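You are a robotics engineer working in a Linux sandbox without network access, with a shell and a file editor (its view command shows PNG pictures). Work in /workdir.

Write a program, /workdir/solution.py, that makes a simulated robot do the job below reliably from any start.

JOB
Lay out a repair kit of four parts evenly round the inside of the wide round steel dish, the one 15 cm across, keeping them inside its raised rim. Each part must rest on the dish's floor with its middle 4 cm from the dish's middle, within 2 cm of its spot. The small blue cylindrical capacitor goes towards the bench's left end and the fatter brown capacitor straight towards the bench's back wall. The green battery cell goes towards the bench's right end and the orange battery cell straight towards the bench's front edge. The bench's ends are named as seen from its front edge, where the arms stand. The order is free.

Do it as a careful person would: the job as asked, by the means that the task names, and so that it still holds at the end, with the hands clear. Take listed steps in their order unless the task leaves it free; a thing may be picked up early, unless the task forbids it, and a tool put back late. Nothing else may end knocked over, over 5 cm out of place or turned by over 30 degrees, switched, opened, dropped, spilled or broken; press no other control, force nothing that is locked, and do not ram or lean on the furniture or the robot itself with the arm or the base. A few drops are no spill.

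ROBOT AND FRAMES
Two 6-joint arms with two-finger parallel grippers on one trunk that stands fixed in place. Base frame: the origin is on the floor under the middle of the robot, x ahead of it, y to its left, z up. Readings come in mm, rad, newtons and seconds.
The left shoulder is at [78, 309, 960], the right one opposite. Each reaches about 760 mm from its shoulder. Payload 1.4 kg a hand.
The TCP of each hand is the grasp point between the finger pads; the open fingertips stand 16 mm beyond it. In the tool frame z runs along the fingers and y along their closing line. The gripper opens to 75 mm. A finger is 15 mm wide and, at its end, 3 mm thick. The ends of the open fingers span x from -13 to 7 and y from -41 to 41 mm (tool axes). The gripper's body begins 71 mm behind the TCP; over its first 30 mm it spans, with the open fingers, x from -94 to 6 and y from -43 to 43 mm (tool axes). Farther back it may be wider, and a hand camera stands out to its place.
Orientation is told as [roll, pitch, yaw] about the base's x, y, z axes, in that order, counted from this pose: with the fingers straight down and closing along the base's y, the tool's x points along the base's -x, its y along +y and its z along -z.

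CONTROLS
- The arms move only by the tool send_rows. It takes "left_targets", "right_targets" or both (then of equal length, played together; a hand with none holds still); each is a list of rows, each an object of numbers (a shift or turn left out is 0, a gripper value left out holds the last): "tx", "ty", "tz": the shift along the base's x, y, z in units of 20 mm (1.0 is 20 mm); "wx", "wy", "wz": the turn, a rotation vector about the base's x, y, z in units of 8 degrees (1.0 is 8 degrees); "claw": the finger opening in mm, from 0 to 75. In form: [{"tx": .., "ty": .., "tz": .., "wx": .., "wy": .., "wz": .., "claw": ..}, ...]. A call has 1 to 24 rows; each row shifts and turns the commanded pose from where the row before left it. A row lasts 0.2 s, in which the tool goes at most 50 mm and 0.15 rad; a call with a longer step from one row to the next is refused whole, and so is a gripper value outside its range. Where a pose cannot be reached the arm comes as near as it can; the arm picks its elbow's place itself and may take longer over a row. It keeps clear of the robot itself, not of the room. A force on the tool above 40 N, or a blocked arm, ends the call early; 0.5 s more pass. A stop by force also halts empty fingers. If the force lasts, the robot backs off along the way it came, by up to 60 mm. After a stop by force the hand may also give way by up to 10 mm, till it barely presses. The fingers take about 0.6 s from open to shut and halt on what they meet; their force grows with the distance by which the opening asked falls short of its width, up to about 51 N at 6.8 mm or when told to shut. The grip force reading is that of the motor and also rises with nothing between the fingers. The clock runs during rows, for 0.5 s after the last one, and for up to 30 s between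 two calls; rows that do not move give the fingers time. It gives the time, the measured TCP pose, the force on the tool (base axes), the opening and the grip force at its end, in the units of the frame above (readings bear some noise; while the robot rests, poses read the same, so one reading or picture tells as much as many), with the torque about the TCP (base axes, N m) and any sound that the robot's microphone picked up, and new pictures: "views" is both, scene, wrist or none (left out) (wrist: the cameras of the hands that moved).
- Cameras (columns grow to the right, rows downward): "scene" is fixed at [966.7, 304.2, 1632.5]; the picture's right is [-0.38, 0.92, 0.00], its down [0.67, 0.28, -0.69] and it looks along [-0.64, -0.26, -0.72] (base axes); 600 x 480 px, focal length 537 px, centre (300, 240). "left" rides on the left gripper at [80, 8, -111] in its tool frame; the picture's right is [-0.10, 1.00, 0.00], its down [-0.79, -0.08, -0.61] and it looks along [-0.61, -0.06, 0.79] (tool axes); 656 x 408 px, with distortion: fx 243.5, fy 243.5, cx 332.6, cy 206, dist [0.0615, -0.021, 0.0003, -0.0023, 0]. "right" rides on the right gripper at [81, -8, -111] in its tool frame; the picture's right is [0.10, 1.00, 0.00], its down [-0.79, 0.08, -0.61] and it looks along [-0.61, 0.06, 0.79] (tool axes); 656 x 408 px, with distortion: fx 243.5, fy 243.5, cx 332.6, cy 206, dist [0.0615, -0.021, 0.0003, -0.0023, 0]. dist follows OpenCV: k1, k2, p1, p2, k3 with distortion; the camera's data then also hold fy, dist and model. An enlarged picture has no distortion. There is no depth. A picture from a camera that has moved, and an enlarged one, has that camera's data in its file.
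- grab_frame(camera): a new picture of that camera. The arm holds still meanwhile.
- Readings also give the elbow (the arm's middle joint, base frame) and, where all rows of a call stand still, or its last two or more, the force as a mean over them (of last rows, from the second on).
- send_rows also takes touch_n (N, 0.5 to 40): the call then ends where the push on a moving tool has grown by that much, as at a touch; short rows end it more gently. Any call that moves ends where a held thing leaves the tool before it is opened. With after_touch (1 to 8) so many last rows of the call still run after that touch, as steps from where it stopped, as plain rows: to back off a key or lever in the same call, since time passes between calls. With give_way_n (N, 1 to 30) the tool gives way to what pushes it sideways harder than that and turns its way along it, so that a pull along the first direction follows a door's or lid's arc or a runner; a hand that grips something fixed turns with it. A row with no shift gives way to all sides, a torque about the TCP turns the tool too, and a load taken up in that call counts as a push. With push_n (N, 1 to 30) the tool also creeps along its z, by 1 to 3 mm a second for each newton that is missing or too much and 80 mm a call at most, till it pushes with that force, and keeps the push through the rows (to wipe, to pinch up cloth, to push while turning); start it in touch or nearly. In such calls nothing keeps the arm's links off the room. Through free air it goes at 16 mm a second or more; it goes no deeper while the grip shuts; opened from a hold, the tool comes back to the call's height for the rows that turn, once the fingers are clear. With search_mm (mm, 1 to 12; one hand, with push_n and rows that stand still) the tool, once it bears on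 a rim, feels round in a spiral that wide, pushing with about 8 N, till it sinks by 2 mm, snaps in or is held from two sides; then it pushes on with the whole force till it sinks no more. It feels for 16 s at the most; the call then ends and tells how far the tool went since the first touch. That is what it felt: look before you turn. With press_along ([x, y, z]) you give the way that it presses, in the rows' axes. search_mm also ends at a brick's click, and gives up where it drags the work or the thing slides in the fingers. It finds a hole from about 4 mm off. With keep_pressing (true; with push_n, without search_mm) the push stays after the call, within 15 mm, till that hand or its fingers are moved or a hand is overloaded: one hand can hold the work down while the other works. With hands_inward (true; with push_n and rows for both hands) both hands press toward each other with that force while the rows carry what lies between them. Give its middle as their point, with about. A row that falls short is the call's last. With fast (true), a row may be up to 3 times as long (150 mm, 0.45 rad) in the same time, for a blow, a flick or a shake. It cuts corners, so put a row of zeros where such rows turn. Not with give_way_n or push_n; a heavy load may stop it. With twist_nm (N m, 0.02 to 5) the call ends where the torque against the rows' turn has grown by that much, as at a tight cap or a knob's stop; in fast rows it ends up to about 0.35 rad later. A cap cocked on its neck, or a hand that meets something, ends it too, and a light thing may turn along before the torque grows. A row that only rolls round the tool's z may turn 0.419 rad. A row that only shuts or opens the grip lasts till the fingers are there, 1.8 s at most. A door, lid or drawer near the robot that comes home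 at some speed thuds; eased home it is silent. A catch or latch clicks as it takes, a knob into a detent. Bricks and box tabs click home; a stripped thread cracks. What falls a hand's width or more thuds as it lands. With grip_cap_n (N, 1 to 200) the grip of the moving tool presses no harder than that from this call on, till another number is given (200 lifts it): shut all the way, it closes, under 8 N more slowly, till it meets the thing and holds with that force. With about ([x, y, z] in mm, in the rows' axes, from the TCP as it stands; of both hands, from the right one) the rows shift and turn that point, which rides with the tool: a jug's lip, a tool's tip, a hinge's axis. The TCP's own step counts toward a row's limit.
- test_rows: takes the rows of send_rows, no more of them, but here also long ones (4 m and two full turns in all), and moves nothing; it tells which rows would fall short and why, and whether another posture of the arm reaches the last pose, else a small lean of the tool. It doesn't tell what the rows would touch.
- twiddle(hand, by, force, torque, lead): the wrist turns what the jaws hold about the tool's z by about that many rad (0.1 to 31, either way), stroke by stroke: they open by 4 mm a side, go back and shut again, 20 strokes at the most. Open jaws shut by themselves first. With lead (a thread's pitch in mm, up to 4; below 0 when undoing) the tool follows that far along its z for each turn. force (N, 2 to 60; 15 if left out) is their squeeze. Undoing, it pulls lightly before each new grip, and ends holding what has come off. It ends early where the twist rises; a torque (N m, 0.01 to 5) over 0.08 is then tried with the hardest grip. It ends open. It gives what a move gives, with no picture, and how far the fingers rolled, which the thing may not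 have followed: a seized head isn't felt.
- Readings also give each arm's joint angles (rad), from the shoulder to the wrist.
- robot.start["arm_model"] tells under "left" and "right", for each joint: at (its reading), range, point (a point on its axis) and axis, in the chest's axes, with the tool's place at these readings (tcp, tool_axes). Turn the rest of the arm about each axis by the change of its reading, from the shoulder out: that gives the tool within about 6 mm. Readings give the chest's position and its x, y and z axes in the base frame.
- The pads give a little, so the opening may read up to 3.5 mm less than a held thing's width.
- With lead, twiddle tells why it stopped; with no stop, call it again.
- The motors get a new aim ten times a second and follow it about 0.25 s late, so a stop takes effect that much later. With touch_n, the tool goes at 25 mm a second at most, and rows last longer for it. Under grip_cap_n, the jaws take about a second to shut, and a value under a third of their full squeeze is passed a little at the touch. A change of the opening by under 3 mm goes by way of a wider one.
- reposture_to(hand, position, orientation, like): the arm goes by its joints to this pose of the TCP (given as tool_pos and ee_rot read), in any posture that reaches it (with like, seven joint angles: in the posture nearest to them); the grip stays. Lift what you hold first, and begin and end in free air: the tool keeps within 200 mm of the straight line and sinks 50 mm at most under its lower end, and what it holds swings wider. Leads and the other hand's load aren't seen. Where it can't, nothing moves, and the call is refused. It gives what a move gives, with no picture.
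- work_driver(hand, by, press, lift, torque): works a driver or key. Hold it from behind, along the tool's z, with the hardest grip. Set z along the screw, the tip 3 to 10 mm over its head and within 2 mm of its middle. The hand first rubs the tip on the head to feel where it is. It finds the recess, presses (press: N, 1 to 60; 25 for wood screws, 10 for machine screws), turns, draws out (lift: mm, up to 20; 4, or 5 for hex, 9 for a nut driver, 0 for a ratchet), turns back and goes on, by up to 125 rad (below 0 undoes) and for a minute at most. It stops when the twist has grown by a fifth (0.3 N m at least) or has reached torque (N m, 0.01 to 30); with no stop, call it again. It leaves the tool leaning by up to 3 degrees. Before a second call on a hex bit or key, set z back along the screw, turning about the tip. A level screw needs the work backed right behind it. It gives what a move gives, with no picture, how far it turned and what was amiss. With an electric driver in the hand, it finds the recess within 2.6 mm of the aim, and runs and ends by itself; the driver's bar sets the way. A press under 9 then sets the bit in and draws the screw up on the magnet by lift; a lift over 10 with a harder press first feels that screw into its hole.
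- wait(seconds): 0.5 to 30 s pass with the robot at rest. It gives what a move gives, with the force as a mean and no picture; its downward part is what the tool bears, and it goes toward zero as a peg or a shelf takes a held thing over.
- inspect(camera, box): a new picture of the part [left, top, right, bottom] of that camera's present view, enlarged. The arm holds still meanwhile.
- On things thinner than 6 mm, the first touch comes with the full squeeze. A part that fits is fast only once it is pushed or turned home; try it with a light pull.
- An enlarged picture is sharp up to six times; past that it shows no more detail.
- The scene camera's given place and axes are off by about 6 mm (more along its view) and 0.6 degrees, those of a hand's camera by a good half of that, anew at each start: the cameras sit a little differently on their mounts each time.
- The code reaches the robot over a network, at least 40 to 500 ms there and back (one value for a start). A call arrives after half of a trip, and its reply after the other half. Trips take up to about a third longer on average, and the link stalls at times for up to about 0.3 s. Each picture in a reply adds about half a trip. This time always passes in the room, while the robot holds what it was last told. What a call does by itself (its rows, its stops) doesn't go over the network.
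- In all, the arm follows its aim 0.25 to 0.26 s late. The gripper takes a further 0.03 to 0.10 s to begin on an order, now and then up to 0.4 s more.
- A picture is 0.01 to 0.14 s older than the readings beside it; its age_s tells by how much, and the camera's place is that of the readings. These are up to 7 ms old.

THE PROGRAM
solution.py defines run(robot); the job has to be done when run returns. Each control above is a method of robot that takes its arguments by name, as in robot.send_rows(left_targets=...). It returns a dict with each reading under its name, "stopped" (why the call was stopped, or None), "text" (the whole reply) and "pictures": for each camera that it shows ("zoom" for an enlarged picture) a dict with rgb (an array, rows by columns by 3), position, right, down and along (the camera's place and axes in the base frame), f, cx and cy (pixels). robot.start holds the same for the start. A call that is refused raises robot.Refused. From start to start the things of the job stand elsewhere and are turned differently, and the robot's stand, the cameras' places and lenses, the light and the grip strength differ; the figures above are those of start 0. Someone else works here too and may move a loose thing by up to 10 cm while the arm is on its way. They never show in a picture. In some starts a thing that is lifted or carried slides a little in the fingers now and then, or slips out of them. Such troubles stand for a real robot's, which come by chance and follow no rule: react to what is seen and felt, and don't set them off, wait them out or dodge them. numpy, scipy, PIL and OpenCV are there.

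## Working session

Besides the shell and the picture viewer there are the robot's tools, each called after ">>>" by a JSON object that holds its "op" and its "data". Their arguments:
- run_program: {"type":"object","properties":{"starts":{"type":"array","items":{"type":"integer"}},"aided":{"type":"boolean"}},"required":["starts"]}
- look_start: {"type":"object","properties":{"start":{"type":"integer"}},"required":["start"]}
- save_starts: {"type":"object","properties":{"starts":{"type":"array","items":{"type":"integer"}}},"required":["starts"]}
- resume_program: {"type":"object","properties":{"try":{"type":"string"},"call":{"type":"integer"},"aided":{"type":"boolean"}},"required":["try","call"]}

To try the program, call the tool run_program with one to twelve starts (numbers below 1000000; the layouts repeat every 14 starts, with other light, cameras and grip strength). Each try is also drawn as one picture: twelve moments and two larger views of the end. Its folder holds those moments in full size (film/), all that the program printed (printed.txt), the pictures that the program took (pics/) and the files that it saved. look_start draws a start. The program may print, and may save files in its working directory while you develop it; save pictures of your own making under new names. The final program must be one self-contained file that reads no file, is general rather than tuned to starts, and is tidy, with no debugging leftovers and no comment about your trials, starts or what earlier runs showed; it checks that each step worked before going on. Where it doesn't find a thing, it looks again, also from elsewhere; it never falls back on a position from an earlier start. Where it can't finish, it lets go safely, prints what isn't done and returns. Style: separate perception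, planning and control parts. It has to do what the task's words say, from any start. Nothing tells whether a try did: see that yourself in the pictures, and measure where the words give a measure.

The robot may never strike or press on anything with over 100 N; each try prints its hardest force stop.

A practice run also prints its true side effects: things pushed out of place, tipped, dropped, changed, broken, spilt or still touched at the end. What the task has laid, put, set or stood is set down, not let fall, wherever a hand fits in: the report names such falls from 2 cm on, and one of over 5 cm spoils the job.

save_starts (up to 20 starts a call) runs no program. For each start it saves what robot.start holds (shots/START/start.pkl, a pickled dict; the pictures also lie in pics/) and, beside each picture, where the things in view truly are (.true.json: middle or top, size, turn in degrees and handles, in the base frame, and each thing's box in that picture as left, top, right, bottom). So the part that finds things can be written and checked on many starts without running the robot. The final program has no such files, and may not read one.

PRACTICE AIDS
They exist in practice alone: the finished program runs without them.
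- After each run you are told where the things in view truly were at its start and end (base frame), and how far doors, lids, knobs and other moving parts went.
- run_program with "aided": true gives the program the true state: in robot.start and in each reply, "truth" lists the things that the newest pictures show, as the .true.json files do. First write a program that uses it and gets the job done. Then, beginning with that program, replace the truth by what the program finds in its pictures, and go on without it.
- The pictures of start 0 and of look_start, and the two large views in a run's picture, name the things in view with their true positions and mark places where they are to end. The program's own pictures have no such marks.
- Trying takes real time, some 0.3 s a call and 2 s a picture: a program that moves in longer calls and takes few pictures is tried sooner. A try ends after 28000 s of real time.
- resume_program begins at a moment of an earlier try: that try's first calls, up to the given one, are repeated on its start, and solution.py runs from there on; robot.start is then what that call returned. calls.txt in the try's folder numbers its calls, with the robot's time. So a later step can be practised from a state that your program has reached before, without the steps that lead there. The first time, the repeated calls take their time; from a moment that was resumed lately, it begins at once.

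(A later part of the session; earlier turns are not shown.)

```bash
cd /workdir && cat src/e_plan.py
```

```text
# ---------------------------------------------------------------------------
# Planning
# ---------------------------------------------------------------------------

APPROACH = 24.0          # how far above a grasp its straight approach begins
CARRY_OVER_RIM = 14.0    # the gap between a carried part and the rim's height
RELEASE_PLAY = 10.0      # how much wider than a part the fingers open to let it go
DETOUR_COST = 60.0       # of setting a part down on the way, for the other hand or a new grasp


class Reach:
    """How much room one arm has left at a pose, from its joints as robot.start tells them."""

    def __init__(self, start, side):
        model, chest = start["arm_model"][side], np.array(start["chest axes"])
        points = start["chest position"] + np.array(model["point"] + [model["tcp"]]) @ chest
        self.foot, shoulder, _, elbow, pitch, yaw, roll, tcp = points
        yaw_axis = np.array(model["axis"][5]) @ chest
        wrist = yaw + yaw_axis * ((roll - yaw) @ yaw_axis)
        self.wrist = np.array(model["tool_axes"]) @ chest @ (wrist - tcp)
        plane = np.array([unit((wrist - self.foot) * [1, 1, 0]), UP])
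        chain = (np.array([shoulder, elbow, pitch, wrist]) - self.foot) @ plane.T
        links = np.diff(chain, axis=0)
        self.shoulder, self.lengths = chain[0], np.linalg.norm(links, axis=1)
        self.zero = wrap(np.array(model["at"])[[1, 3, 4]] - np.diff(np.arctan2(*links.T), prepend=0.0))
        self.limits = np.array(model["range"])[[1, 3, 4, 6]]

    def margin(self, tcp, axes):
        """The mm left to the arm's full stretch, or the like to a joint's stop; below 0 it falls short."""
        wrist = tcp + axes @ self.wrist - self.foot
        outward = unit(wrist * [1, 1, 0])
        upper, fore, neck = self.lengths
        neck_angle = np.arctan2(np.sum(axes[..., 2] * outward, -1), axes[..., 2, 2]) % (2 * np.pi)
        out = np.sum(wrist * outward, -1) - neck * np.sin(neck_angle) - self.shoulder[0]
        up = wrist[..., 2] - neck * np.cos(neck_angle) - self.shoulder[1]
        span = np.hypot(out, up)
        bend = np.arccos(np.clip((span ** 2 - upper ** 2 - fore ** 2) / (2 * upper * fore), -1, 1))
        upper_angle = np.arctan2(out, up) - np.arctan2(fore * np.sin(bend), upper + fore * np.cos(bend))
        inward = outward * np.cos(neck_angle)[..., None] - UP * np.sin(neck_angle)[..., None]
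        roll = np.arctan2(np.sum(inward * axes[..., 1], -1), np.sum(inward * axes[..., 0], -1))
        joints = np.stack([upper_angle, bend, wrap(neck_angle - upper_angle - bend), roll], -1) + [*self.zero, 0.0]
        to_stop = np.minimum(joints - self.limits[:, 0], self.limits[:, 1] - joints).min(-1)
        return np.minimum(upper + fore - span, 200.0 * to_stop)

    def bearing(self, point):
        """The heading from a point to the arm's foot."""
        return np.arctan2(*(self.foot - point)[1::-1])


def hand_axes(bearing, roll, lean):
    """The hand with its camera's side at this bearing, leant towards that side and rolled about it."""
    bearing, roll, lean = (np.asarray(angle, float)[..., None] for angle in (bearing, roll, lean))
    return turn(bearing * UP) @ turn(roll * [1, 0, 0]) @ turn(lean * [0, 1, 0]) @ np.diag([1.0, -1.0, -1.0])


def hand_outline(opening):
    """Tool-frame points on the fingers, the gripper's body and the camera's housing."""
    edges = finger_edges(opening, np.r_[0:40:4, 40:80:9])
    fingers = np.concatenate([edges, edges.mean(1, keepdims=True)], 1).reshape(-1, 3)
    return np.vstack([fingers, grid([6], [-55, -25, 25, 55], [-71]), grid([60, 100], [-25, 25], [-96])])


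@dataclass
class Layout:
    """The middle of the dish's rim and the parts that were found."""
    rim: np.ndarray
    parts: dict

    def shifted(self, offset):
        return Layout(self.rim + offset, {kind: part.shifted(offset) for kind, part in self.parts.items()})

    def laid(self):
        """The parts that are in the dish."""
        return {kind: part for kind, part in self.parts.items() if in_dish(part.middle, self.rim)}

    def spot(self, kind, radius):
        """Where a part's middle is to lie, at this distance from the dish's middle."""
        return self.rim + np.multiply.outer(radius, heading(kind.spot)) - UP * (FLOOR_DEPTH - kind.radius)

    def miss(self, kind):
        """How far a part lies from its spot."""
        if kind not in self.parts:
            return np.inf
        return np.linalg.norm((self.parts[kind].middle - self.spot(kind, SPOT_RADIUS))[:2])

    def dish_gap(self, points, inside):
        """The distance of points from the dish's wall, below 0 where they are in or beyond it."""
        out, up = np.linalg.norm((points - self.rim)[..., :2], axis=-1), points[..., 2] - self.rim[2]
        wall = np.interp(up, [-FLOOR_DEPTH, 0], [FLOOR_RADIUS, RIM_INNER_RADIUS])
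        aside = np.where(inside & (out < RIM_RADIUS + 20), wall - out, out - RIM_RADIUS)
        return np.hypot(np.maximum(aside, 0), np.maximum(up, 0)) + np.minimum(np.maximum(aside, up), 0)

    def part_gap(self, points, kind):
        """The distance of points from the parts other than this kind."""
        gap = np.full(points.shape[:-1], np.inf)
        for other in self.parts.values():
            if other.kind is not kind:
                gap = np.minimum(gap, other.distance(points))
        return gap

    def with_spots_taken(self):
        """The layout with the parts that aren't in the dish yet imagined on their spots."""
        coming = {kind: Part(kind, self.spot(kind, SPOT_RADIUS), heading(kind.spot + np.pi / 2)) for kind in KIT}
        return Layout(self.rim, {**coming, **self.laid()})


@dataclass
class Pose:
    """A hand's pose at a part that lies on the bench or the dish's floor."""
    tcp: np.ndarray
    axes: np.ndarray
    opening: float = 0.0
    held: Part = None       # the part in the tool frame
    cost: float = 0.0

    def above(self, height):
        """The TCP drawn back by this height in the fingers' plane."""
        way = unit(UP - self.axes[:, 1] * self.axes[2, 1])
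        return self.tcp + way * height / way[2]

    def turned_to(self, axes):
        """The pose with this orientation that leaves the part's centre where it is."""
        return replace(self, tcp=self.tcp + (self.axes - axes) @ self.held.centre, axes=axes)

    def part(self):
        """The part as it lies at this pose."""
        return replace(self.held, centre=self.tcp + self.axes @ self.held.centre, axis=self.axes @ self.held.axis)

    def aimed_at(self, part):
        """The same grasp for the part as it has now been seen."""
        axes = turn(UP * part.turn_from(self.axes @ self.held.axis)) @ self.axes
        return replace(self, tcp=part.centre - axes @ self.held.centre, axes=axes)

    def gripped(self, along=0.0):
        """The part in the tool frame once the fingers have shut, if it lay this much farther along its axis."""
        return replace(self.held, centre=self.held.centre * [1, 0, 1] + along * self.held.axis)


def shortage(value, least, enough):
    """A cost that grows from 0 where a margin is enough to 10 where it is least, and bars less than that."""
    return np.where(value < least, np.inf, 10 * (np.maximum(enough - value, 0) / (enough - least)) ** 2)


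def pose_costs(hand, layout, kind, tcp, axes, opening, height, inside):
    """The cost of each pose for nearness to the arm's limits, up to this height over it, and to other things."""
    way = unit(UP - axes[..., 1] * axes[:, 2:, 1])
    margin = np.minimum(hand.margin(tcp, axes), hand.margin(tcp + way * height / way[:, 2:], axes))
    costs = shortage(margin, 4.0, 36.0)
    fit = np.isfinite(costs)
    points = tcp[fit, None] + hand_outline(opening) @ np.swapaxes(axes[fit], 1, 2)
    gap = np.minimum(layout.dish_gap(points, inside), layout.part_gap(points, kind))
    costs[fit] += 2 * shortage(gap.min(1), -3.5, 7.0)
    return costs


def plan_grasp(hand, layout, part, side, lean):
    """The best way to grasp a part at this lean, with the camera over its tail (side 1) or its head (-1).

    Where something is close by, the grasp may be off the part's middle, along it or with one finger nearer to it.
    """
    kind, along = part.kind, side * part.axis
    forward, down = np.array([np.cos(lean), 0, -np.sin(lean)]), np.array([np.sin(lean), 0, np.cos(lean)])
    rolls, slides, asides = grid(np.radians(np.arange(-18, 19, 3)), [0, -1, 1], [0, -1, 1]).T
    axes = hand_axes(np.arctan2(along[1], along[0]), rolls, lean)
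    slide = 4.0 + (0.0 if kind.leads else side * kind.tail / 2) + slides * (kind.sleeve / 2 - 8)
    options = []
    for play, penalty in ((17.0, 0.0), (13.0, 0.5), (9.0, 2.5)):
        # With the lower fingertip on the floor, this much of the shut fingers reaches past the part's axis.
        depth = (kind.radius - (kind.radius + 3) * np.abs(np.sin(rolls))) / np.cos(rolls)
        centre = TIP - np.outer(depth, down) - np.outer(slide, forward) + np.outer(asides, [0, play / 2 - 1, 0])
        tcp, opening = part.centre - np.einsum("nij,nj->ni", axes, centre), 2 * kind.radius + play
        costs = pose_costs(hand, layout, kind, tcp, axes, opening, APPROACH, in_dish(part.middle, layout.rim))
        costs += penalty + 2.0 * np.abs(slides) + 7.0 * np.abs(asides) + (rolls / np.radians(10)) ** 2
        best = np.argmin(costs)
        options.append(Pose(tcp[best], axes[best], opening,
                            replace(part, centre=centre[best], axis=side * forward), costs[best]))
    return min(options, key=lambda pose: pose.cost)


def laying_poses(held, middles, bearings, rolls):
    """TCPs and orientations that bring the held part level onto these middles, or a fingertip to its floor."""
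    forward = held.axis * np.sign(held.axis[0])
    axes = hand_axes(bearings, rolls, np.arctan2(-forward[2], forward[0]))
    tcp = middles - axes @ held.middle
    tips = tcp[:, 2:] + axes[:, 2] @ finger_edges(2 * held.kind.radius, [0.0]).reshape(-1, 3).T
    return tcp + np.outer(np.maximum(middles[..., 2] - held.kind.radius - tips.min(1), 0), UP), axes


def plan_placing(hand, layout, held, now=None):
    """The best way to lay the held part on its spot, if possible near the hand's orientation now."""
    kind = held.kind
    radii, skews, rolls = grid([SPOT_RADIUS, SPOT_RADIUS - 4, SPOT_RADIUS - 8],
                               np.radians(np.arange(0, 360, 10)), np.radians(np.arange(-24, 25, 4))).T
    tcp, axes = laying_poses(held, layout.spot(kind, radii), kind.spot + np.pi / 2 + skews, rolls)
    opening = 2 * kind.radius + RELEASE_PLAY
    costs = pose_costs(hand, layout, kind, tcp, axes, opening, FLOOR_DEPTH + CARRY_OVER_RIM, True)
    spine, thickness = held.spine()
    spine = tcp[:, None] + spine @ np.swapaxes(axes, 1, 2)
    gap = np.minimum(layout.dish_gap(spine, True), layout.with_spots_taken().part_gap(spine, kind)) - thickness
    costs += shortage(gap.min(1), -6.0, 4.0) + (np.sin(skews) / 0.6) ** 2
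    costs += (rolls / np.radians(10)) ** 2 + ((SPOT_RADIUS - radii) / 4) ** 2
    if now is not None:
        costs += (Rotation.from_matrix(axes @ now.T).magnitude() / 0.4) ** 2
    best = np.argmin(costs)
    return Pose(tcp[best], axes[best], opening, held, costs[best])


def plan_setting_aside(hand, helper, layout, held, places):
    """The best way to lay the held part on one of these bare places of the bench, if possible in the helper's reach."""
    kind = held.kind
    chosen, bearings = grid(np.arange(len(places)), np.radians(np.arange(0, 360, 15))).T
    middles = places[chosen.astype(int)] + UP * kind.radius
    tcp, axes = laying_poses(held, middles, bearings, 0 * bearings)
    opening = 2 * kind.radius + RELEASE_PLAY
    costs = pose_costs(hand, layout, kind, tcp, axes, opening, RIM_HEIGHT + CARRY_OVER_RIM, False)
    costs += shortage(np.minimum(layout.dish_gap(middles, False), layout.part_gap(middles, kind)), 35.0, 60.0)
    helped = np.maximum(*(helper.margin(middles, hand_axes(bearings + half, 0 * bearings, np.radians(30)))
                          for half in (0.0, np.pi)))
    costs += np.maximum(60.0 - helped, 0) / 3
    best = np.argmin(costs)
    return Pose(tcp[best], axes[best], opening, held, costs[best])


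@dataclass
class Transfer:
    """How one hand is to take a part."""
    side: int
    lean: float
    grasp: Pose
    direct: bool    # whether it can then lay the part on its spot
    cost: float


def plan_transfer(hand, layout, part):
    """The cheapest way for this hand to take a part, best so that it can lay it on its spot; or None."""
    options = []
    for side, degrees in grid([1, -1], [14, 20, 26, 32, 37]):
        lean = np.radians(degrees)
        grasp = plan_grasp(hand, layout, part, side, lean)
        if np.isfinite(grasp.cost):
            onward = min(plan_placing(hand, layout, grasp.gripped()).cost, DETOUR_COST)
            cost = grasp.cost + onward + ((degrees - 23) / 9) ** 2
            options.append(Transfer(side, lean, grasp, onward < DETOUR_COST, cost))
    return min(options, key=lambda option: option.cost, default=None)
```

```bash
cd /workdir && cat src/f_control.py
```

```text
# ---------------------------------------------------------------------------
# Control
# ---------------------------------------------------------------------------

ROW_SHIFT, ROW_TURN, ROWS_PER_CALL = 20.0, np.radians(8), 24
GRIP_FORCE = 25.0
HOVER = 65.0             # how far above a part the hand takes its first look
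LOOK_OPENING = 60.0
LIFT_DRIFT = 4.0         # how far the joints' play draws a hand towards its arm's foot as it starts to rise


class Trouble(Exception):
    """A step didn't work out."""


class Dropped(Trouble):
    """A part left the fingers before they opened."""

    def __init__(self, kind):
        super().__init__(f"the {kind.name} slipped out of the fingers")
        self.kind = kind


def eased(count):
    """The shares of a way at the end of each of so many rows, with a gentle start and stop."""
    return (1 - np.cos(np.linspace(0, np.pi, count + 1)[1:])) / 2


class Eye:
    """A camera, and what can be found with it."""

    def __init__(self, robot, name):
        self.robot, self.name = robot, name
        self.frame = View(robot.start["pictures"][name])

    def view(self, picture):
        return View(picture)

    def look(self):
        return self.view(self.robot.grab_frame(camera=self.name)["pictures"][self.name])

    def zoom(self, point, width):
        """An enlarged picture about this many mm wide round a point."""
        frame = self.frame
        half = frame.size / 2 * np.clip(width * frame.f / max(frame.depth(point), 1.0) / frame.size[0], 0.1, 0.9)
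        middle = np.clip(frame.project(point), half, frame.size - half)
        box = np.r_[middle - half, middle + half].astype(int).tolist()
        return self.view(self.robot.inspect(camera=self.name, box=box)["pictures"]["zoom"])

    def check_part(self, kind, place):
        """The part if a close look shows it at about this place, or None."""
        return recognise_part(self.zoom(place, 130.0), kind, place)

    def find_part(self, view, kind, rim, near, radius, expected=()):
        """Looks closely where a part is expected and at its likeliest sightings in a wide picture; or None."""
        fits = []
        for place in [*expected, *sightings(view, kind, rim, near, radius)[:4]]:
            fits += filter(None, [self.check_part(kind, place)])
            if fits and fits[-1].match > 1.35:
                break
        return max(fits, key=lambda part: part.match, default=None)


class Hand(Eye):
    """One arm with its gripper and camera. Its places are in the terms of its own readings."""

    def __init__(self, robot, side):
        super().__init__(robot, side)
        self.reach = Reach(robot.start, side)
        self.tilt = np.eye(3)              # turns the orientation that is read into the true one, about the base's axes
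        self.twist = np.eye(3)             # the like about the tool's z
        self.levelled = -UP                # the tool's z when the tilt was measured
        self.camera_shift = np.zeros(3)    # from the camera's given place to its true one, tool frame
        self.offset = np.zeros(3)          # from the scene camera's places to this arm's
        self.calibrated = False
        self.held = None
        self.read(robot.start)
        self.mount = np.vstack([self.frame.origin - self.tcp, self.frame.axes]) @ self.read_axes
        self.aim, self.aim_axes = self.tcp, self.read_axes    # the commanded pose, which the soft joints trail

    def read(self, reply):
        self.tcp = np.array(reply[f"{self.name}_tool_pos"], float)
        self.read_axes = Rotation.from_euler("xyz", reply[f"{self.name}_ee_rot"]).as_matrix() @ FINGERS_DOWN
        self.opening = reply[f"{self.name}_opening"]

    @property
    def axes(self):
        return self.tilt @ self.read_axes @ self.twist

    def as_read(self, axes):
        return self.tilt.T @ axes @ self.twist.T

    def margin(self, tcp, axes):
        return self.reach.margin(tcp, self.as_read(axes))

    def view(self, picture):
        """The picture with what is known of the camera's errors put right, and the gripper masked."""
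        view = View(picture)
        view.origin, view.pivot = view.origin + self.read_axes @ self.camera_shift, self.tcp
        view = view.turned(turn_between(self.read_axes, self.axes))
        for side, outer in zip((-1, 1), finger_edges(self.opening, [0, 78])):
            inner = outer * [1, 0, 1] + [0, side * self.opening / 2, 0]
            view.hide(self.tcp + np.vstack([outer, inner]).reshape(-1, 3) @ self.axes.T)
        view.hide(self.tcp + grid([-94, 10], [-65, 65], [-100, -62]) @ self.axes.T)
        return view

    def zoom(self, point, width):
        camera = self.mount @ self.axes.T
        self.frame.origin, self.frame.axes = self.tcp + camera[0], camera[1:]
        return super().zoom(point, width)

    def calibrate_camera(self):
        """Finds the camera's true place by the open fingers; tells whether they stood out clearly."""
        view = self.zoom(self.tcp + self.axes @ (TIP - 8 * UP), 110.0)
        shift, support = find_camera_shift(view, self.tcp, self.axes, self.opening)
        if support > 0.7:
            self.camera_shift = self.camera_shift + shift
        return support > 0.7

    def calibrate_twist(self, angle):
        """Takes in that the hand truly stands turned by this much more about the vertical; it stays level."""
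        roll = angle / self.axes[2, 2]
        self.twist = self.twist @ turn(roll * UP)
        self.tilt = turn(-roll * self.levelled * [1, 1, 0]) @ self.tilt

    def find_dish(self, guess):
        """The middle of the dish's rim, or None. The dish stands level, which also gives the hand's true tilt."""
        view = self.look()
        if self.held:
            spine = self.tcp + self.held.spine(2)[0] @ self.axes.T
            view.hide((spine[:, None] + grid([-8, 8], [-8, 8], [-8, 8])).reshape(-1, 3))
        height = 16.0 if self.calibrated else 32.0
        for spread, tilt_spread in ((25.0, np.radians(8.1)), (130.0, np.radians(4.1))):
            fit = find_dish(view, guess, (spread, spread, height), tilt_spread)
            if fit and fit.support > 0.66:
                self.tilt, self.levelled = turn(fit.tilt) @ self.tilt, self.axes[:, 2]
                return fit.rim
        return None

    def send(self, path, opening=None, still=0, **options):
        """Leads the aim through poses, each a row's time after the last or as soon as a row's limits allow."""
        rows = []
        for aim, axes in path:
            shift, swing = aim - self.aim, turn_between(self.aim_axes, axes)
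            count = int(max(np.linalg.norm(shift) / 45, np.linalg.norm(swing) / 0.145)) + 1
            values = np.r_[shift / ROW_SHIFT, swing / ROW_TURN] / count
            rows += [dict(zip(("tx", "ty", "tz", "wx", "wy", "wz"), values.tolist())) for _ in range(count)]
            self.aim, self.aim_axes = aim, axes
        rows += [{"tx": 0.0} for _ in range(still)]
        if opening is not None:
            rows[0]["claw"] = float(opening)
        for first in range(0, len(rows), ROWS_PER_CALL):
            reply = self.robot.send_rows(**{f"{self.name}_targets": rows[first:first + ROWS_PER_CALL]}, **options)
            self.read(reply)
            lost = self.held and self.opening < 2 * self.held.kind.radius - 6
            if reply["stopped"] or lost and first + ROWS_PER_CALL < len(rows):
                self.aim, self.aim_axes = self.tcp, self.read_axes
            if lost:
                kind, self.held = self.held.kind, None
                raise Dropped(kind)
            if reply["stopped"]:
                raise Trouble(f"the {self.name} arm was stopped ({reply['stopped']})")

    def within_reach(self, tcp, axes):
        """The nearest place towards the arm's foot at which the hand can have this orientation."""
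        places = tcp + np.outer(np.arange(0, 200, 4), heading(self.reach.bearing(tcp)))
        margins = self.margin(places, np.repeat(axes[None], len(places), 0))
        return places[np.argmax(np.minimum(margins, 4.0))]

    def travel(self, tcp, axes, opening=None, pace=35.0):
        """Goes smoothly through free air, turning the way round that the wrist allows."""
        sag = np.clip(self.aim[2] - self.tcp[2], 0.0, 20.0)
        ends, poses = np.array([self.aim, tcp + UP * sag]), np.array([self.tilt @ self.aim_axes @ self.twist, axes])
        bearings = np.arctan2(poses[:, 1, 1], poses[:, 0, 1]) + np.pi / 2
        rolls = wrap(bearings - [self.reach.bearing(end) for end in ends])
        first, last = turn(-np.outer(bearings, UP)) @ poses
        swing = turn_between(first, last)
        angle = abs(rolls[1] - rolls[0]) + np.linalg.norm(swing)
        count = int(1.4 * max(np.linalg.norm(ends[1] - ends[0]) / pace, angle / 0.14)) + 2
        path = []
        for share in eased(count):
            place = ends[0] + share * (ends[1] - ends[0])
            bearing = self.reach.bearing(place) + rolls[0] + share * (rolls[1] - rolls[0])
            pose = turn(bearing * UP) @ turn(share * swing) @ first
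            path.append((self.within_reach(place, pose), self.as_read(pose)))
        self.send(path, opening)

    def overlook(self, point, swing=0.0, height=90.0):
        """Goes to where the camera has a free view of a point from above."""
        bearing = self.reach.bearing(point) + swing
        self.travel(point + UP * height + 30 * heading(bearing), hand_axes(bearing, 0.0, np.radians(20)), LOOK_OPENING)

    def park(self, far=False):
        """Takes the hand up and to its own side, out of the scene camera's way."""
        outward = np.sign(self.reach.foot[1]) * np.radians(85 if far else 40)
        place = self.reach.foot * [1, 1, 0] + 215 * heading(outward) + UP * (BENCH_Z + 165)
        if np.linalg.norm(place - self.tcp) > 25:
            self.travel(place, hand_axes(outward + np.pi, 0.0, np.radians(10)))

    def nudge(self, shift, swing=np.zeros(3), opening=None, pace=8.0):
        """Moves the aim a short way, slowly enough for the arm not to overshoot."""
        count = int(max(np.linalg.norm(shift) / pace, np.linalg.norm(swing) / 0.04)) + 2
        self.send([(self.aim + share * shift, turn(share * swing) @ self.aim_axes) for share in eased(count)], opening)

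    def lift_off(self):
        """Draws the fingers straight out from among the things on the floor."""
        start = Pose(self.tcp, self.axes)
        drift = LIFT_DRIFT * heading(self.reach.bearing(self.tcp))
        for _ in range(3):
            height, aside = self.off_line(start)
            if height > 13:
                return
            self.nudge(start.above(20 - height) - start.tcp + 0.5 * aside - drift)
            drift = 0.0

    def rise(self, height):
        """Draws the hand back in its fingers' plane until it has risen to this height."""
        for _ in range(4):
            if self.tcp[2] > height - 3:
                return
            place = Pose(self.aim, self.axes).above(height + 3 - self.tcp[2])
            self.nudge(self.within_reach(place, self.axes) - self.aim, pace=12.0)

    def off_line(self, pose):
        """The hand's height over a pose, and the level way from it to the pose's approach."""
        height = self.tcp[2] - pose.tcp[2]
        return height, pose.above(height) - self.tcp

    def lower(self, pose, opening=None):
        """Turns to a pose and sinks to where its straight approach begins."""
        height, aside = self.off_line(pose)
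        sink = pose.above(min(APPROACH, height)) - pose.above(height)
        self.nudge(aside + sink, turn_between(self.axes, pose.axes), opening)

    def touch_down(self, pose, leeway):
        """Sinks along a pose's approach, keeping within leeway to either side, until the hand stops following.

        Returns how far above the pose that is, and how far the aim is beyond it.
        """
        pressed, delays = 0.0, 0
        for _ in range(30):
            height, aside = self.off_line(pose)
            if pressed >= (5.0 if height < 7 else 14.0) or height < -14:
                break
            steer = 0.6 * aside * (height > 8 and np.linalg.norm(aside) > 2)
            if 12 < height < 24 and abs(aside @ self.axes[:, 1]) > leeway and delays < 5:
                delays += 1
                self.nudge(steer)
                continue
            step = np.clip(height - 13, 3.0, 7.0)
            self.nudge(pose.above(-step) - pose.tcp + steer)
            sunk = max(height - self.off_line(pose)[0], 0.0)
            pressed = pressed + step - sunk if sunk < 0.4 * step else 0.0
        return self.off_line(pose)[0], pressed

    def grip(self, held):
        """Shuts the fingers on a part and checks that they stopped at its width."""
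        self.send([], 0.0, still=4, grip_cap_n=GRIP_FORCE)
        if not -4.5 < self.opening - 2 * held.kind.radius < 0.4:
            trouble = Trouble(f"the fingers shut to {self.opening:.1f} mm, which isn't the {held.kind.name}'s width")
            self.release(max(self.opening, 2 * held.kind.radius))
            raise trouble
        self.held = held

    def release(self, width):
        """Opens just wide enough to free a thing of this width, a little at a time."""
        self.held = None
        for play in (RELEASE_PLAY / 3, RELEASE_PLAY):
            self.send([], min(width + play, 75.0), still=2)

    def lay(self, pose, highest):
        """Sets the held part down at a pose and returns it as it lies; it must touch below this height over it."""
        kind = self.held.kind
        self.lower(pose)
        pose = pose.turned_to(self.axes)
        height, pressed = self.touch_down(pose, 3.0)
        self.nudge(pose.above(pressed) - pose.tcp)
        if not -14 < height < highest:
            raise Trouble(f"the {kind.name} came to rest {height:.0f} mm off the height where it was to lie")
        self.release(2 * kind.radius)
        self.lift_off()
        return pose.part()
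```

```bash
cd /workdir && cat src/g_job.py; cat dev/hook.py; cat dev/build.sh
```

```text
class Job:
    """Survey, choose a part, move it, and survey again until all four lie on their spots."""

    ROUNDS = 22
    GOOD_ENOUGH = 13.5    # the most that a part may be seen to miss its spot by

    def __init__(self, robot):
        self.robot = robot
        self.scene = Eye(robot, "scene")
        self.hands = [Hand(robot, "left"), Hand(robot, "right")]
        self.layout = None       # in the scene camera's terms
        self.front = np.inf      # the least x at which the bench has been seen to bear something
        self.dish_checks = 2     # how often a hand's camera has looked into the dish since anything happened there
        self.fallen = set()      # parts that have fallen and are to be set down properly wherever they lie
        self.attempts = Counter()
        self.taken_from = None   # the pose at which the held part was picked up

    def run(self):
        for _ in range(self.ROUNDS):
            try:
                self.survey()
                if not self.waiting() and self.dish_checks < 2:
                    self.inspect_dish(self.nearer_hand())
                    self.survey()
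                if not self.waiting():
                    print("All four parts lie on their spots.")
                    return
                self.next_step()
            except (Trouble, self.robot.Refused) as trouble:
                print(f"Trying anew: {trouble}.")
                self.recover(trouble)
        self.give_up()

    def waiting(self):
        return [kind for kind in KIT
                if self.layout is None or kind in self.fallen or self.layout.miss(kind) > self.GOOD_ENOUGH]

    def nearer_hand(self):
        return min(self.hands, key=lambda hand: np.linalg.norm(hand.reach.foot - self.layout.rim))

    def other_hand(self, hand):
        return self.hands[hand is self.hands[0]]

    def clear_height(self, hand):
        """A height of the TCP at which the fingers and what they hold pass over the dish."""
        rim = self.layout.rim[2] + hand.offset[2] if self.layout else BENCH_Z + RIM_HEIGHT
        return rim + CARRY_OVER_RIM + TIP[2] + 4

    # Looking

    def park(self, far=False):
        for hand in self.hands:
            hand.park(far)

    def survey(self):
        """Brings the layout up to date: the bench from the scene camera, the dish's inside from a hand's."""
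        self.park()
        view = self.scene.look()
        rim = self.scene_dish(view)
        if rim is None:
            self.park(far=True)
            view = self.scene.look()
            rim = self.scene_dish(view)
        self.move_dish(self.search_dish() if rim is None else rim)
        laid = self.layout.laid()
        for kind in KIT:
            if kind not in laid:
                self.note_from_scene(view, kind)
        if not self.dish_checks:
            self.inspect_dish(self.nearer_hand())
            self.park()
            view = self.scene.look()
            for kind in laid.keys() - self.layout.parts.keys():
                self.note_from_scene(view, kind)

    def scene_dish(self, view):
        """The middle of the dish's rim as the scene camera shows it, or None."""
        middle = np.array([np.mean(WORK_X), np.mean(WORK_Y), BENCH_Z + RIM_HEIGHT])
        searches = [(self.layout.rim, (15.0, 15.0, 10.0))] if self.layout else []
        for guess, spread in searches + [(middle, (np.ptp(WORK_X) / 2, np.ptp(WORK_Y) / 2, BENCH_Z_SPREAD))]:
            fit = find_dish(view, guess, spread, 0.0)
            fit = fit and find_dish(self.scene.zoom(fit.rim, 230.0), fit.rim, (12.0, 12.0, 20.0), 0.0)
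            if fit and fit.support > 0.66:
                return fit.rim
        return None

    def move_dish(self, rim):
        """Puts the dish at this place in the layout, with what lies in it."""
        self.layout = self.layout or Layout(rim, {})
        shift, laid = rim - self.layout.rim, self.layout.laid()
        if laid and np.linalg.norm(shift[:2]) > 6:
            self.dish_checks = 0
        self.layout = Layout(rim, {**self.layout.parts, **{kind: part.shifted(shift) for kind, part in laid.items()}})
        self.front = min(self.front, rim[0] - SPOT_RADIUS)

    def note_from_scene(self, view, kind):
        part = self.scene.find_part(view, kind, self.layout.rim, self.layout.rim, 900.0)
        if part:
            self.layout.parts[kind] = part
            self.front = min(self.front, part.centre[0])

    def vantages(self):
        """Takes each hand over its half of the bench, yielding it and the point that it looks at."""
        for hand in self.hands:
            for x, y in ((490.0, 70.0), (490.0, 260.0), (490.0, 450.0)):
                point = np.array([x, y * np.sign(hand.reach.foot[1]), BENCH_Z])
                hand.overlook(point, height=150.0)
                yield hand, point
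            hand.park()

    def search_dish(self):
        for hand, point in self.vantages():
            rim = hand.find_dish(point + UP * RIM_HEIGHT)
            if rim is not None:
                self.park()
                return rim - hand.offset
        raise Trouble("no camera finds the dish")

    def search_parts(self, kinds):
        """Looks for parts from elsewhere: with the arms farther aside, and then with the hands' cameras."""
        self.park(far=True)
        view = self.scene.look()
        for kind in kinds:
            self.note_from_scene(view, kind)
        if self.layout.parts.keys() & kinds:
            return
        for hand, point in self.vantages():
            view = hand.look()
            for kind in kinds:
                part = hand.find_part(view, kind, self.layout.rim + hand.offset, point, 260.0)
                if part:
                    self.layout.parts[kind] = part.shifted(-hand.offset)
                    return
        self.dish_checks = 0
        raise Trouble("no camera finds the " + " or the ".join(kind.name for kind in kinds))

    def dish_views(self, hand):
        """Looks at the dish with a hand's camera from one side after another, yielding where it is seen."""
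        for swing in (0.0, 0.6, -0.6):
            hand.overlook(self.layout.rim + hand.offset, swing)
            sharp = hand.calibrated or hand.calibrate_camera()
            rim = hand.find_dish(self.layout.rim + hand.offset)
            if rim is None:
                continue
            shift = rim - hand.offset - self.layout.rim
            if np.linalg.norm(shift[:2]) > 30:
                self.move_dish(self.layout.rim + shift * [1, 1, 0])
            hand.offset, hand.calibrated = rim - self.layout.rim, hand.calibrated or sharp or swing < 0
            yield rim

    def calibrate(self, hand):
        """Measures a hand's tilt and offset on the dish, and its camera's place on its fingers."""
        if not any(hand.calibrated for _ in self.dish_views(hand)):
            raise Trouble(f"the {hand.name} hand's camera doesn't find the dish")

    def inspect_dish(self, hand):
        """Finds what lies in the dish with a hand's camera. What should be there and isn't seen is forgotten."""
        found, looked = {}, False
        for rim in self.dish_views(hand):
            view, looked = hand.look(), True
            expected = self.layout.shifted(hand.offset).laid()
            for kind in KIT:
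                if kind in found or kind in self.layout.parts and kind not in expected:
                    continue
                last = expected.get(kind)
                part = hand.find_part(view, kind, rim, rim, RIM_INNER_RADIUS, [last.centre] if last else [])
                if part and last and last.tail_sure and part.lies_like(last, 20.0, 0.6):
                    part = part.facing_like(last)
                if part:
                    found[kind] = part.shifted(-hand.offset)
            if found.keys() >= expected.keys():
                break
        if not looked:
            raise Trouble(f"the {hand.name} hand's camera doesn't find the dish")
        for kind in self.layout.laid():
            del self.layout.parts[kind]
        self.layout.parts.update(found)
        self.dish_checks += 1

    # Moving parts

    def next_step(self):
        """Moves the part that is easiest to move; cells roll at a jolt, so they go last. Else it looks for a part."""
        options = []
        for hand in self.hands:
            layout = self.layout.shifted(hand.offset)
            for kind in layout.parts.keys() & self.waiting():
                plan = plan_transfer(hand, layout, layout.parts[kind])
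                if plan:
                    options.append((plan.cost + 20 * (not kind.leads) + 8 * self.attempts[hand, kind], hand, kind))
        unseen = [kind for kind in self.waiting() if kind not in self.layout.parts]
        if options:
            _, hand, kind = min(options, key=lambda option: option[0])
            self.attempts[hand, kind] += 1
            self.transfer(hand, kind)
        elif unseen:
            self.search_parts(unseen)
        else:
            self.dish_checks = 0
            raise Trouble("no hand can get at the " + " or the ".join(kind.name for kind in self.waiting()))

    def transfer(self, hand, kind):
        if not hand.calibrated:
            self.calibrate(hand)
        plan = self.approach(hand, kind)
        self.pick(hand, plan.grasp)
        if plan.direct:
            self.place(hand)
            self.inspect_dish(hand)
        else:
            self.set_aside(hand)

    def approach(self, hand, kind):
        """Hovers over the part until the hand's camera shows it where the plan has it; returns the plan."""
        layout = self.layout.shifted(hand.offset)
        del self.layout.parts[kind]
        if kind in layout.laid():
            self.dish_checks = 0
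        for attempt in range(4):
            part = layout.parts[kind]
            plan = plan_transfer(hand, layout, part)
            if not plan:
                raise Trouble(f"the {hand.name} hand has no way to take the {kind.name}")
            hand.travel(plan.grasp.above(HOVER), plan.grasp.axes, plan.grasp.opening)
            if kind in layout.laid():
                layout = self.find_dish_again(hand, layout)
                part = layout.parts[kind]
            seen = hand.find_part(hand.look(), kind, layout.rim, part.centre, 160.0, [part.centre])
            if seen and not attempt and kind not in layout.laid() and seen.lies_like(part, 25.0, 0.22):
                hand.calibrate_twist(-seen.turn_from(part.axis))
                seen = hand.check_part(kind, seen.centre)
            if not seen:
                raise Trouble(f"the {hand.name} hand's camera doesn't find the {kind.name}")
            if seen.lies_like(part, 25.0, 0.3):
                seen = seen if seen.tail_sure and not part.tail_sure else seen.facing_like(part)
                grasp = plan_grasp(hand, layout, seen, plan.side * np.sign(seen.axis @ part.axis), plan.lean)
                if grasp.cost < plan.grasp.cost + 6:
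                    return replace(plan, grasp=grasp)
            layout.parts[kind] = seen
        raise Trouble(f"the {kind.name} isn't twice in the same place")

    def find_dish_again(self, hand, layout):
        """The layout shifted to where the hand's camera now shows the dish."""
        rim = hand.find_dish(layout.rim)
        if rim is None:
            raise Trouble(f"the {hand.name} hand's camera doesn't find the dish")
        return layout.shifted(rim - layout.rim)

    def pick(self, hand, grasp):
        kind = grasp.held.kind
        for _ in range(3):
            hand.lower(grasp, grasp.opening)
            planned = grasp.part()
            seen = hand.check_part(kind, planned.centre)
            if not seen or not seen.lies_like(planned, 16.0, 0.3):
                raise Trouble(f"the {kind.name} isn't under the fingers any more")
            grasp = grasp.aimed_at(seen)
            aside = hand.off_line(grasp)[1]
            if np.linalg.norm(aside) < 8 and np.linalg.norm(turn_between(hand.axes, grasp.axes)) < 0.07:
                break
        grasp, camera = grasp.turned_to(hand.axes), hand.frame.origin
        room = grasp.opening / 2 - kind.radius - abs(grasp.held.centre[1])
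        height, _ = hand.touch_down(grasp, max(0.5 * room, 1.5))
        if not -10 < height < 8:
            raise Trouble(f"the fingers came to rest {height:.0f} mm off the height of the {kind.name}")
        # The part lies where the camera's line of sight meets the floor that the fingers have now felt.
        sight = camera - seen.centre
        off_plan = grasp.tcp + sight * height / sight[2] - hand.tcp
        hand.grip(grasp.gripped(np.clip(off_plan @ grasp.part().axis, -8.0, 8.0)))
        self.fallen.discard(kind)
        self.taken_from = replace(grasp, tcp=hand.tcp, held=hand.held)
        hand.lift_off()

    def place(self, hand):
        kind, carry = hand.held.kind, FLOOR_DEPTH + CARRY_OVER_RIM
        layout = self.layout.shifted(hand.offset)
        placing = plan_placing(hand, layout, hand.held)
        hand.rise(self.clear_height(hand))
        self.dish_checks = 0
        for _ in range(4):
            if not np.isfinite(placing.cost):
                raise Trouble(f"the {hand.name} hand has no way to lay the {kind.name} on its spot")
            hand.travel(placing.above(carry), placing.axes, pace=25.0)
            layout = self.find_dish_again(hand, layout)
            placing = plan_placing(hand, layout, hand.held, hand.axes)
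            if (np.isfinite(placing.cost) and np.linalg.norm(hand.off_line(placing)[1]) < 14
                    and np.linalg.norm(turn_between(hand.axes, placing.axes)) < 0.2):
                break
        else:
            raise Trouble(f"the {hand.name} hand doesn't get over the {kind.name}'s spot")
        self.layout.parts[kind] = hand.lay(placing, 9.0).shifted(self.layout.rim - layout.rim)
        if np.linalg.norm(layout.rim - hand.offset - self.layout.rim) > 30:
            self.move_dish(layout.rim - hand.offset)
        hand.rise(self.clear_height(hand) + 10)

    def set_aside(self, hand, highest=9.0):
        """Lays the held part on a bare place of the bench."""
        kind, bench = hand.held.kind, self.layout.rim[2] - RIM_HEIGHT
        hand.rise(self.clear_height(hand))
        places = grid(self.front + np.arange(30, 200, 25), np.arange(-400, 401, 25), [bench])
        places = bare_places(self.scene.look(), places, 45.0) + hand.offset
        layout = self.layout.shifted(hand.offset)
        pose = len(places) and plan_setting_aside(hand, self.other_hand(hand), layout, hand.held, places)
        if not pose or not np.isfinite(pose.cost):
            pose = self.taken_from
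        hand.travel(pose.above(RIM_HEIGHT + CARRY_OVER_RIM), pose.axes, pace=25.0)
        self.layout.parts[kind] = hand.lay(pose, highest).shifted(-hand.offset)
        hand.rise(self.clear_height(hand))

    # When things go wrong

    def recover(self, trouble):
        """Leaves both hands empty and clear of things."""
        for highest in (9.0, 9.0, np.inf, np.inf):
            if isinstance(trouble, Dropped):
                self.fallen.add(trouble.kind)
                self.dish_checks = 0
            try:
                for hand in self.hands:
                    if hand.held:
                        self.set_aside(hand, highest)
                    if hand.tcp[2] < self.clear_height(hand) - 25:
                        hand.lift_off()
                    hand.rise(self.clear_height(hand))
                return
            except (Trouble, self.robot.Refused) as further:
                trouble = further

    def give_up(self):
        try:
            self.survey()
        except (Trouble, self.robot.Refused) as trouble:
            print(f"The last look failed: {trouble}.")
        for kind in self.waiting():
            miss = self.layout.miss(kind) if self.layout else np.inf
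            print(f"Not done: the {kind.name}", f"lies {miss:.0f} mm from its spot." if miss < np.inf else "isn't found.")


def run(robot):
    Job(robot).run()


# ---- development hooks ----
import pickle as _pickle, traceback as _tb, time as _time
np.set_printoptions(suppress=True, linewidth=220, precision=1)
_LOG, _OUT, _T = [], [], [0.0]
def _note(*a): _OUT.append('%d t%.0f ' % (len(_LOG), _T[0]) + ' '.join(str(x) for x in a))
def _pack(r):
    r = dict(r); r['pictures'] = {k: {**p, 'rgb': cv2.imencode('.png', np.ascontiguousarray(p['rgb']))[1]} for k, p in (r.get('pictures') or {}).items()}
    return r
class _Rec:
    def __init__(s, robot):
        s._r = robot; s.start = robot.start; s.Refused = robot.Refused
    def __getattr__(s, name):
        def call(**kw):
            r = getattr(s._r, name)(**kw); _LOG.append((name, kw, _pack(r))); _T[0] = r.get('time_s', _T[0])
            if r.get('stopped'): _note('STOPPED', r['stopped'])
            for line in r['text'].splitlines():
                if 'sound' in line or 'heard' in line or 'short' in line: _note('TEXT', line[:200])
            return r
        return call
def _fmt(x):
    if isinstance(x, Part): return '<%s %s ax%s m%.2f %d>' % (x.kind.name[:3], x.centre, np.round(x.axis, 2).tolist(), x.match, x.tail_sure)
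    if isinstance(x, DishFit): return '<dish %s tilt%s s%.2f>' % (x.rim, np.degrees(x.tilt), x.support)
    if isinstance(x, Pose): return '<pose %s %s o%.0f c%.1f>' % (x.tcp, _ang(x.axes), x.opening, x.cost)
    if isinstance(x, Transfer): return '<side %d lean %.0f %s %s>' % (x.side, np.degrees(x.lean), x.direct, _fmt(x.grasp))
    if isinstance(x, (float, np.floating)): return '%.2f' % x
    if isinstance(x, tuple): return ' '.join(map(_fmt, x))
    return str(x)
def _ang(R):
    z, x, y = Rotation.from_matrix(R @ np.diag([1., -1, -1])).as_euler('ZXY', degrees=True); return np.array([z, x, y]).round()
def _trace(owner, name, extra=None):
    f = owner[name] if isinstance(owner, dict) else getattr(owner, name)
    def g(*a, **k):
        r = f(*a, **k); _note(name, _fmt(r) if r is not None else '', extra(*a) if extra else ''); return r
    if isinstance(owner, dict): owner[name] = g
    else: setattr(owner, name, g)
_hs = lambda h, *a: '| %s %s %s o%.1f' % (h.name, h.tcp, _ang(h.axes), h.opening)
for _n in ('find_dish', 'recognise_part', 'find_camera_shift'): _trace(globals(), _n)
for _n in ('travel', 'rise', 'lift_off', 'calibrate_twist', 'lower', 'touch_down', 'grip', 'release'): _trace(Hand, _n, _hs)
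_trace(Job, 'approach')
for _n in ('survey', 'inspect_dish'): _trace(Job, _n, lambda j, *a: j.layout and ' '.join('%s %.0f' % (k.name[:3], j.layout.miss(k)) for k in KIT))
_trace(Job, 'recover', lambda j, t: 'TROUBLE %s' % t)
_run = run
def run(robot):
    t0 = _time.process_time()
    try: _run(_Rec(robot))
    except Exception: _note(_tb.format_exc()); print(_tb.format_exc()[-400:])
    print('calls', len(_LOG), 'time', _T[0], 'cpu %.0f' % (_time.process_time() - t0))
    open('notes.txt', 'w').write('\n'.join(_OUT) + '\n')
    _pickle.dump((_pack(robot.start), _LOG), open('log.pkl', 'wb'))
#!/bin/bash
cd /workdir
if [ "$1" = final ]; then cat src/*.py > solution.py; else cat src/*.py dev/hook.py > solution.py; fi
python -c "import ast;ast.parse(open('solution.py').read())" && wc -l solution.py
```

```bash
cd /workdir && cat dev/an16.py dev/data.py dev/res.py dev/tr.py dev/lg.py dev/replay.py; ls data; ls runs/008_start7
```

```text
exec(open('dev/data.py').read())
import re
def refine_part(view,part,zs,dbg=False):
    kind=part.kind; half,radius=kind.sleeve/2,kind.radius
    sides = grid(np.linspace(-0.85, 0.85, 20) * half, [-np.pi / 2, np.pi / 2], [radius])
    ends = grid([-half, half], np.linspace(-1.2, 1.2, 12), [radius])
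    if kind.leads: ends = np.vstack([ends, grid([half], np.pi + np.linspace(-1.2, 1.2, 12), [radius])])
    spots=np.vstack([sides,ends]); onward=np.vstack([sides + [0.5, 0, 0], ends + [0, 0.1, 0]])
    axis=part.axis*np.sign((view.origin-part.centre)@part.axis)
    pose=np.r_[part.centre,np.arctan2(axis[1],axis[0])]; z0=pose[2]
    scale=view.f/view.depth(part.centre)
    img=np.log(cv2.GaussianBlur(view.rgb.astype(np.float32),(0,0),0.8)+30)
    px=lambda p,s: part_pixels(view,p[:3],heading(p[3]),s)
    for reach in (2.0,1.4,0.9,0.6):
        P=px(pose,spots); N=unit((px(pose,onward)-P)[:,::-1]*[-1,1]); steps=np.linspace(-1,1,41)*reach*scale
        prof=np.stack([sample(img[...,c],P[:,None]+steps[:,None]*N[:,None]) for c in range(3)],-1)
        sl=np.linalg.norm(np.gradient(prof,steps,axis=1),axis=-1)
        best=np.argmax(sl*(1-0.5*np.linspace(-1,1,41)**2),1); E=P+steps[best,None]*N
        w=view.shows(P)*np.tanh(sl[np.arange(len(P)),best]/0.05)
        f=lambda p: np.r_[w*np.sum((px(p,spots)-E)*N,1)/scale/0.5,(p[2]-z0)/zs]
        pose=least_squares(f,pose,loss='soft_l1',f_scale=0.4,x_scale=[1,1,1,0.05],max_nfev=15).x
    r=np.sum((px(pose,spots)-E)*N,1)/scale
    return replace(part,centre=pose[:3],axis=heading(pose[3])),np.median(np.abs(r))
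if __name__=='__main__':
  for run in sys.argv[1:]:
    N=open(glob.glob('runs/'+run+'*/notes.txt')[0]).read().splitlines()
    T=[(int(l.split()[0]),l) for l in N if ' touch_down ' in l]
    D=list(dataset(run,'recognise_part',lambda d:d['camera']!='scene' and d['result'] is not None))
    last=0
    for c,l in T:
        V=[d for d in D if c-26<d['call']<c and d['call']>last]; last=c
        if not V or c-V[-1]['call']>17: continue
        k=V[-1]['args'][1]; V=[d for d in V if d['args'][1] is k][-3:]
        nums=[float(x) for x in re.findall(r'-?\d+\.?\d*',l.split('|')[1])]; tcp,a,o=np.array(nums[:3]),np.radians(nums[3:6]),nums[6]
        floor=(tcp+finger_edges(o,[0.]).reshape(-1,3)@hand_axes(*a).T)[:,2].min()
        out=[]
        for d in V:
            v=d['args'][0]; p0=recognise_part(v,k,d['args'][2] if len(d['args'])==3 else lying_place(v,v.project(d['args'][3]),k,d['args'][2]))
            if p0 is None: continue
            p,e=refine_part(v,p0,10.); sight=v.origin-p.centre
            out.append('%d dz%5.1f→%5.1f y%6.1f→%6.1f t%.1f e%.2f'%(d['call'],p0.centre[2]-k.radius-floor,p.centre[2]-k.radius-floor,p0.centre[1],p.centre[1],np.hypot(*sight[:2])/sight[2],e))
        print(run[-1],l.split('|')[1].split()[0][0],k.name[:3],'%+d'%np.sign(p0.axis@sight),'%.0f'%floor,' | '.join(out))
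exec(open('dev/load.py').read())
def revive(x):
    if isinstance(x,tuple) and x and isinstance(x[0],str):
        if x[0]=='View':
            v=View.__new__(View); v.__dict__.update(x[1]); v.rgb=cv2.imdecode(v.rgb,1); v.hidden=cv2.imdecode(v.hidden,0); return v
        if x[0]=='Kind': return KIT[x[1]]
        if x[0]=='Part': return Part(KIT[x[1]],x[2],x[3],tail_sure=x[4])
        if x[0]=='DishFit': return DishFit(*x[1:])
    return x
def dataset(pattern,name=None,test=lambda d:True):
    for f in sorted(glob.glob('data/'+pattern+'*.pkl')):
        for d in pickle.load(open(f,'rb')):
            if (name is None or d['name']==name) and test(d):
                yield {**d,'args':[revive(a) for a in d['args']],'result':revive(d['result'])}
def draw_part(v,p,im,col=(255,255,0)):
    a=np.linspace(0,2*np.pi,40); s=unit(np.cross(p.axis,UP)); u=np.cross(s,p.axis)
    ring=p.kind.radius*(np.outer(np.cos(a),s)+np.outer(np.sin(a),u))
    E=[v.project(p.centre+e*p.axis*p.kind.sleeve/2+ring) for e in(-1,1)]
    cv2.polylines(im,[cv2.convexHull(np.rint(np.vstack(E)).astype('i4'))],True,col,1)
    a=np.rint(v.project(p.spine(2)[0])).astype(int).tolist(); cv2.line(im,a[0],a[1],(255,0,255),1); return im
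"""Summarises runs: true misses at the end (from the last truth or the report) and the notes' troubles."""
import sys,glob,re
for f in sorted(sum((glob.glob('/workdir/runs/%s*'%a) for a in sys.argv[1:]),[])):
    N=open(f+'/notes.txt').read().splitlines()
    print(f.split('/')[-1],N[-1][:90])
    for l in N:
        if re.search('TROUBLE|STOPPED|TEXT|Traceback|Error',l): print('    ',l[:170])
    print('     touch',' '.join(l.split()[3] for l in N if ' touch_down ' in l),'| insp',' / '.join(' '.join(l.split()[4::2]) for l in N if ' inspect_dish ' in l))
exec(open('dev/lg.py').read().split("if __name__=='__main__':\n    if sys")[0])
s,L=log(sys.argv[1]); a,b=int(sys.argv[2]),int(sys.argv[3]); last=None
for i,(n,kw,r) in enumerate(L,1):
    if not a<=i<=b: continue
    o=' | '.join('%s%d %s y%.0f t%s'%(t['name'][:3],t['size'][0],np.array(t['centre']).astype(int).tolist(),t['yaw'],t.get('tilt')) for t in r.get('truth',[]) if t['name'] in('capacitor','battery cell') or 'dish' in t['name'])
    if o!=last and o: print(i,n[:4],o); last=o
exec(open('dev/load.py').read())
def unpack(r):
    r=dict(r); r['pictures']={k:{**p,'rgb':cv2.imdecode(p['rgb'],1)} for k,p in r['pictures'].items()}; return r
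def log(run):
    s,L=pickle.load(open(glob.glob(f'runs/{run}*/log.pkl')[0],'rb')); return s,L
def rows(run,a,b):
    s,L=log(run); last={}
    for i,(n,kw,r) in enumerate(L,1):
        if n!='send_rows': 
            if a<=i<=b: print(i,n,kw)
            continue
        side='left' if 'left_targets' in kw else 'right'; R=kw[side+'_targets']
        d=np.array([sum(x.get(k,0) for x in R) for k in('tx','ty','tz','wx','wy','wz')])*[20,20,20,8,8,8]
        p=np.array(r[side+'_tool_pos']); 
        if a<=i<=b: print(i,'t',r['time_s'],side[0],len(R),'cmd',d,'moved',p-last.get(side,p),'at',p,'F',r[side+'_force'],'o',r[side+'_opening'],r[side+'_gripper_force'],np.round(r[side+'_joint angles'],3).tolist() if len(sys.argv)>5 else '',r['stopped'] or '')
        last[side]=p
def pics(run,idx,cols=3):
    s,L=log(run); ims=[]
    for i in idx:
        im=pic(unpack(L[i-1][2]))['rgb'].copy(); cv2.putText(im,str(i),(5,25),0,0.8,(255,255,0),2); ims.append(im)
    sheet(ims,'dev/a.png',cols=cols,size=(656,408) if cols<=3 else (492,306))
if __name__=='__main__':
    if sys.argv[1]=='rows': rows(sys.argv[2],int(sys.argv[3]),int(sys.argv[4]))
    else: pics(sys.argv[2],[int(x) for x in sys.argv[3:]],3 if len(sys.argv)<13 else 4)
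"""Replays a run's own solution.py on its logged replies and dumps the views given to the perception functions."""
import sys,pickle,glob,cv2,numpy as np,types,os
def unpack(r):
    r=dict(r); r['pictures']={k:{**p,'rgb':cv2.imdecode(p['rgb'],1)} for k,p in r['pictures'].items()}; return r
def replay(folder,names):
    s,L=pickle.load(open(folder+'/log.pkl','rb'))
    src=open(folder+'/solution.py').read().split('# ---- development hooks')[0]
    m=types.ModuleType('sol'); sys.modules['sol']=m; exec(src,m.__dict__)
    class R:
        start=unpack(s); i=0
        class Refused(Exception): pass
        def __getattr__(self,n):
            def f(**kw):
                nm,k,r=L[R.i]; assert nm==n,(nm,n,R.i); R.i+=1; return unpack(r)
            return f
    out=[]
    def plain(x):
        if isinstance(x,m.View): d=dict(x.__dict__); d['rgb']=cv2.imencode('.png',d['rgb'])[1]; d['hidden']=cv2.imencode('.png',d['hidden'])[1]; return ('View',d)
        if isinstance(x,m.Kind): return ('Kind',m.KIT.index(x))
        if isinstance(x,m.Part): return ('Part',m.KIT.index(x.kind),x.centre,x.axis,x.tail_sure)
        if isinstance(x,m.DishFit): return ('DishFit',x.rim,x.tilt,x.support)
        return x
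    for n in names:
        def mk(n,f):
            def g(*a):
                r=f(*a); nm,kw,rep=L[R.i-1]
                out.append(dict(run=os.path.basename(folder),call=R.i,name=n,camera=kw.get('camera'),args=[plain(x) for x in a],result=plain(r),truth=rep.get('truth'))); return r
            return g
        if hasattr(m,n): setattr(m,n,mk(n,getattr(m,n)))
    try: m.run(R())
    except Exception as e: print('ended',repr(e)[:100])
    return out
if __name__=='__main__':
    os.makedirs('data',exist_ok=True)
    for f in sys.argv[1:]:
        o=replay(f.rstrip('/'),('recognise_part','recognise_held_part','find_dish')); pickle.dump(o,open('data/'+os.path.basename(f.rstrip('/'))+'.pkl','wb')); print(f,len(o))
007_start0.pkl
007_start1.pkl
007_start2.pkl
008_start1.pkl
008_start7.pkl
008_start9.pkl
calls.txt
film
film.png
log.pkl
notes.txt
pics
printed.txt
solution.py
```

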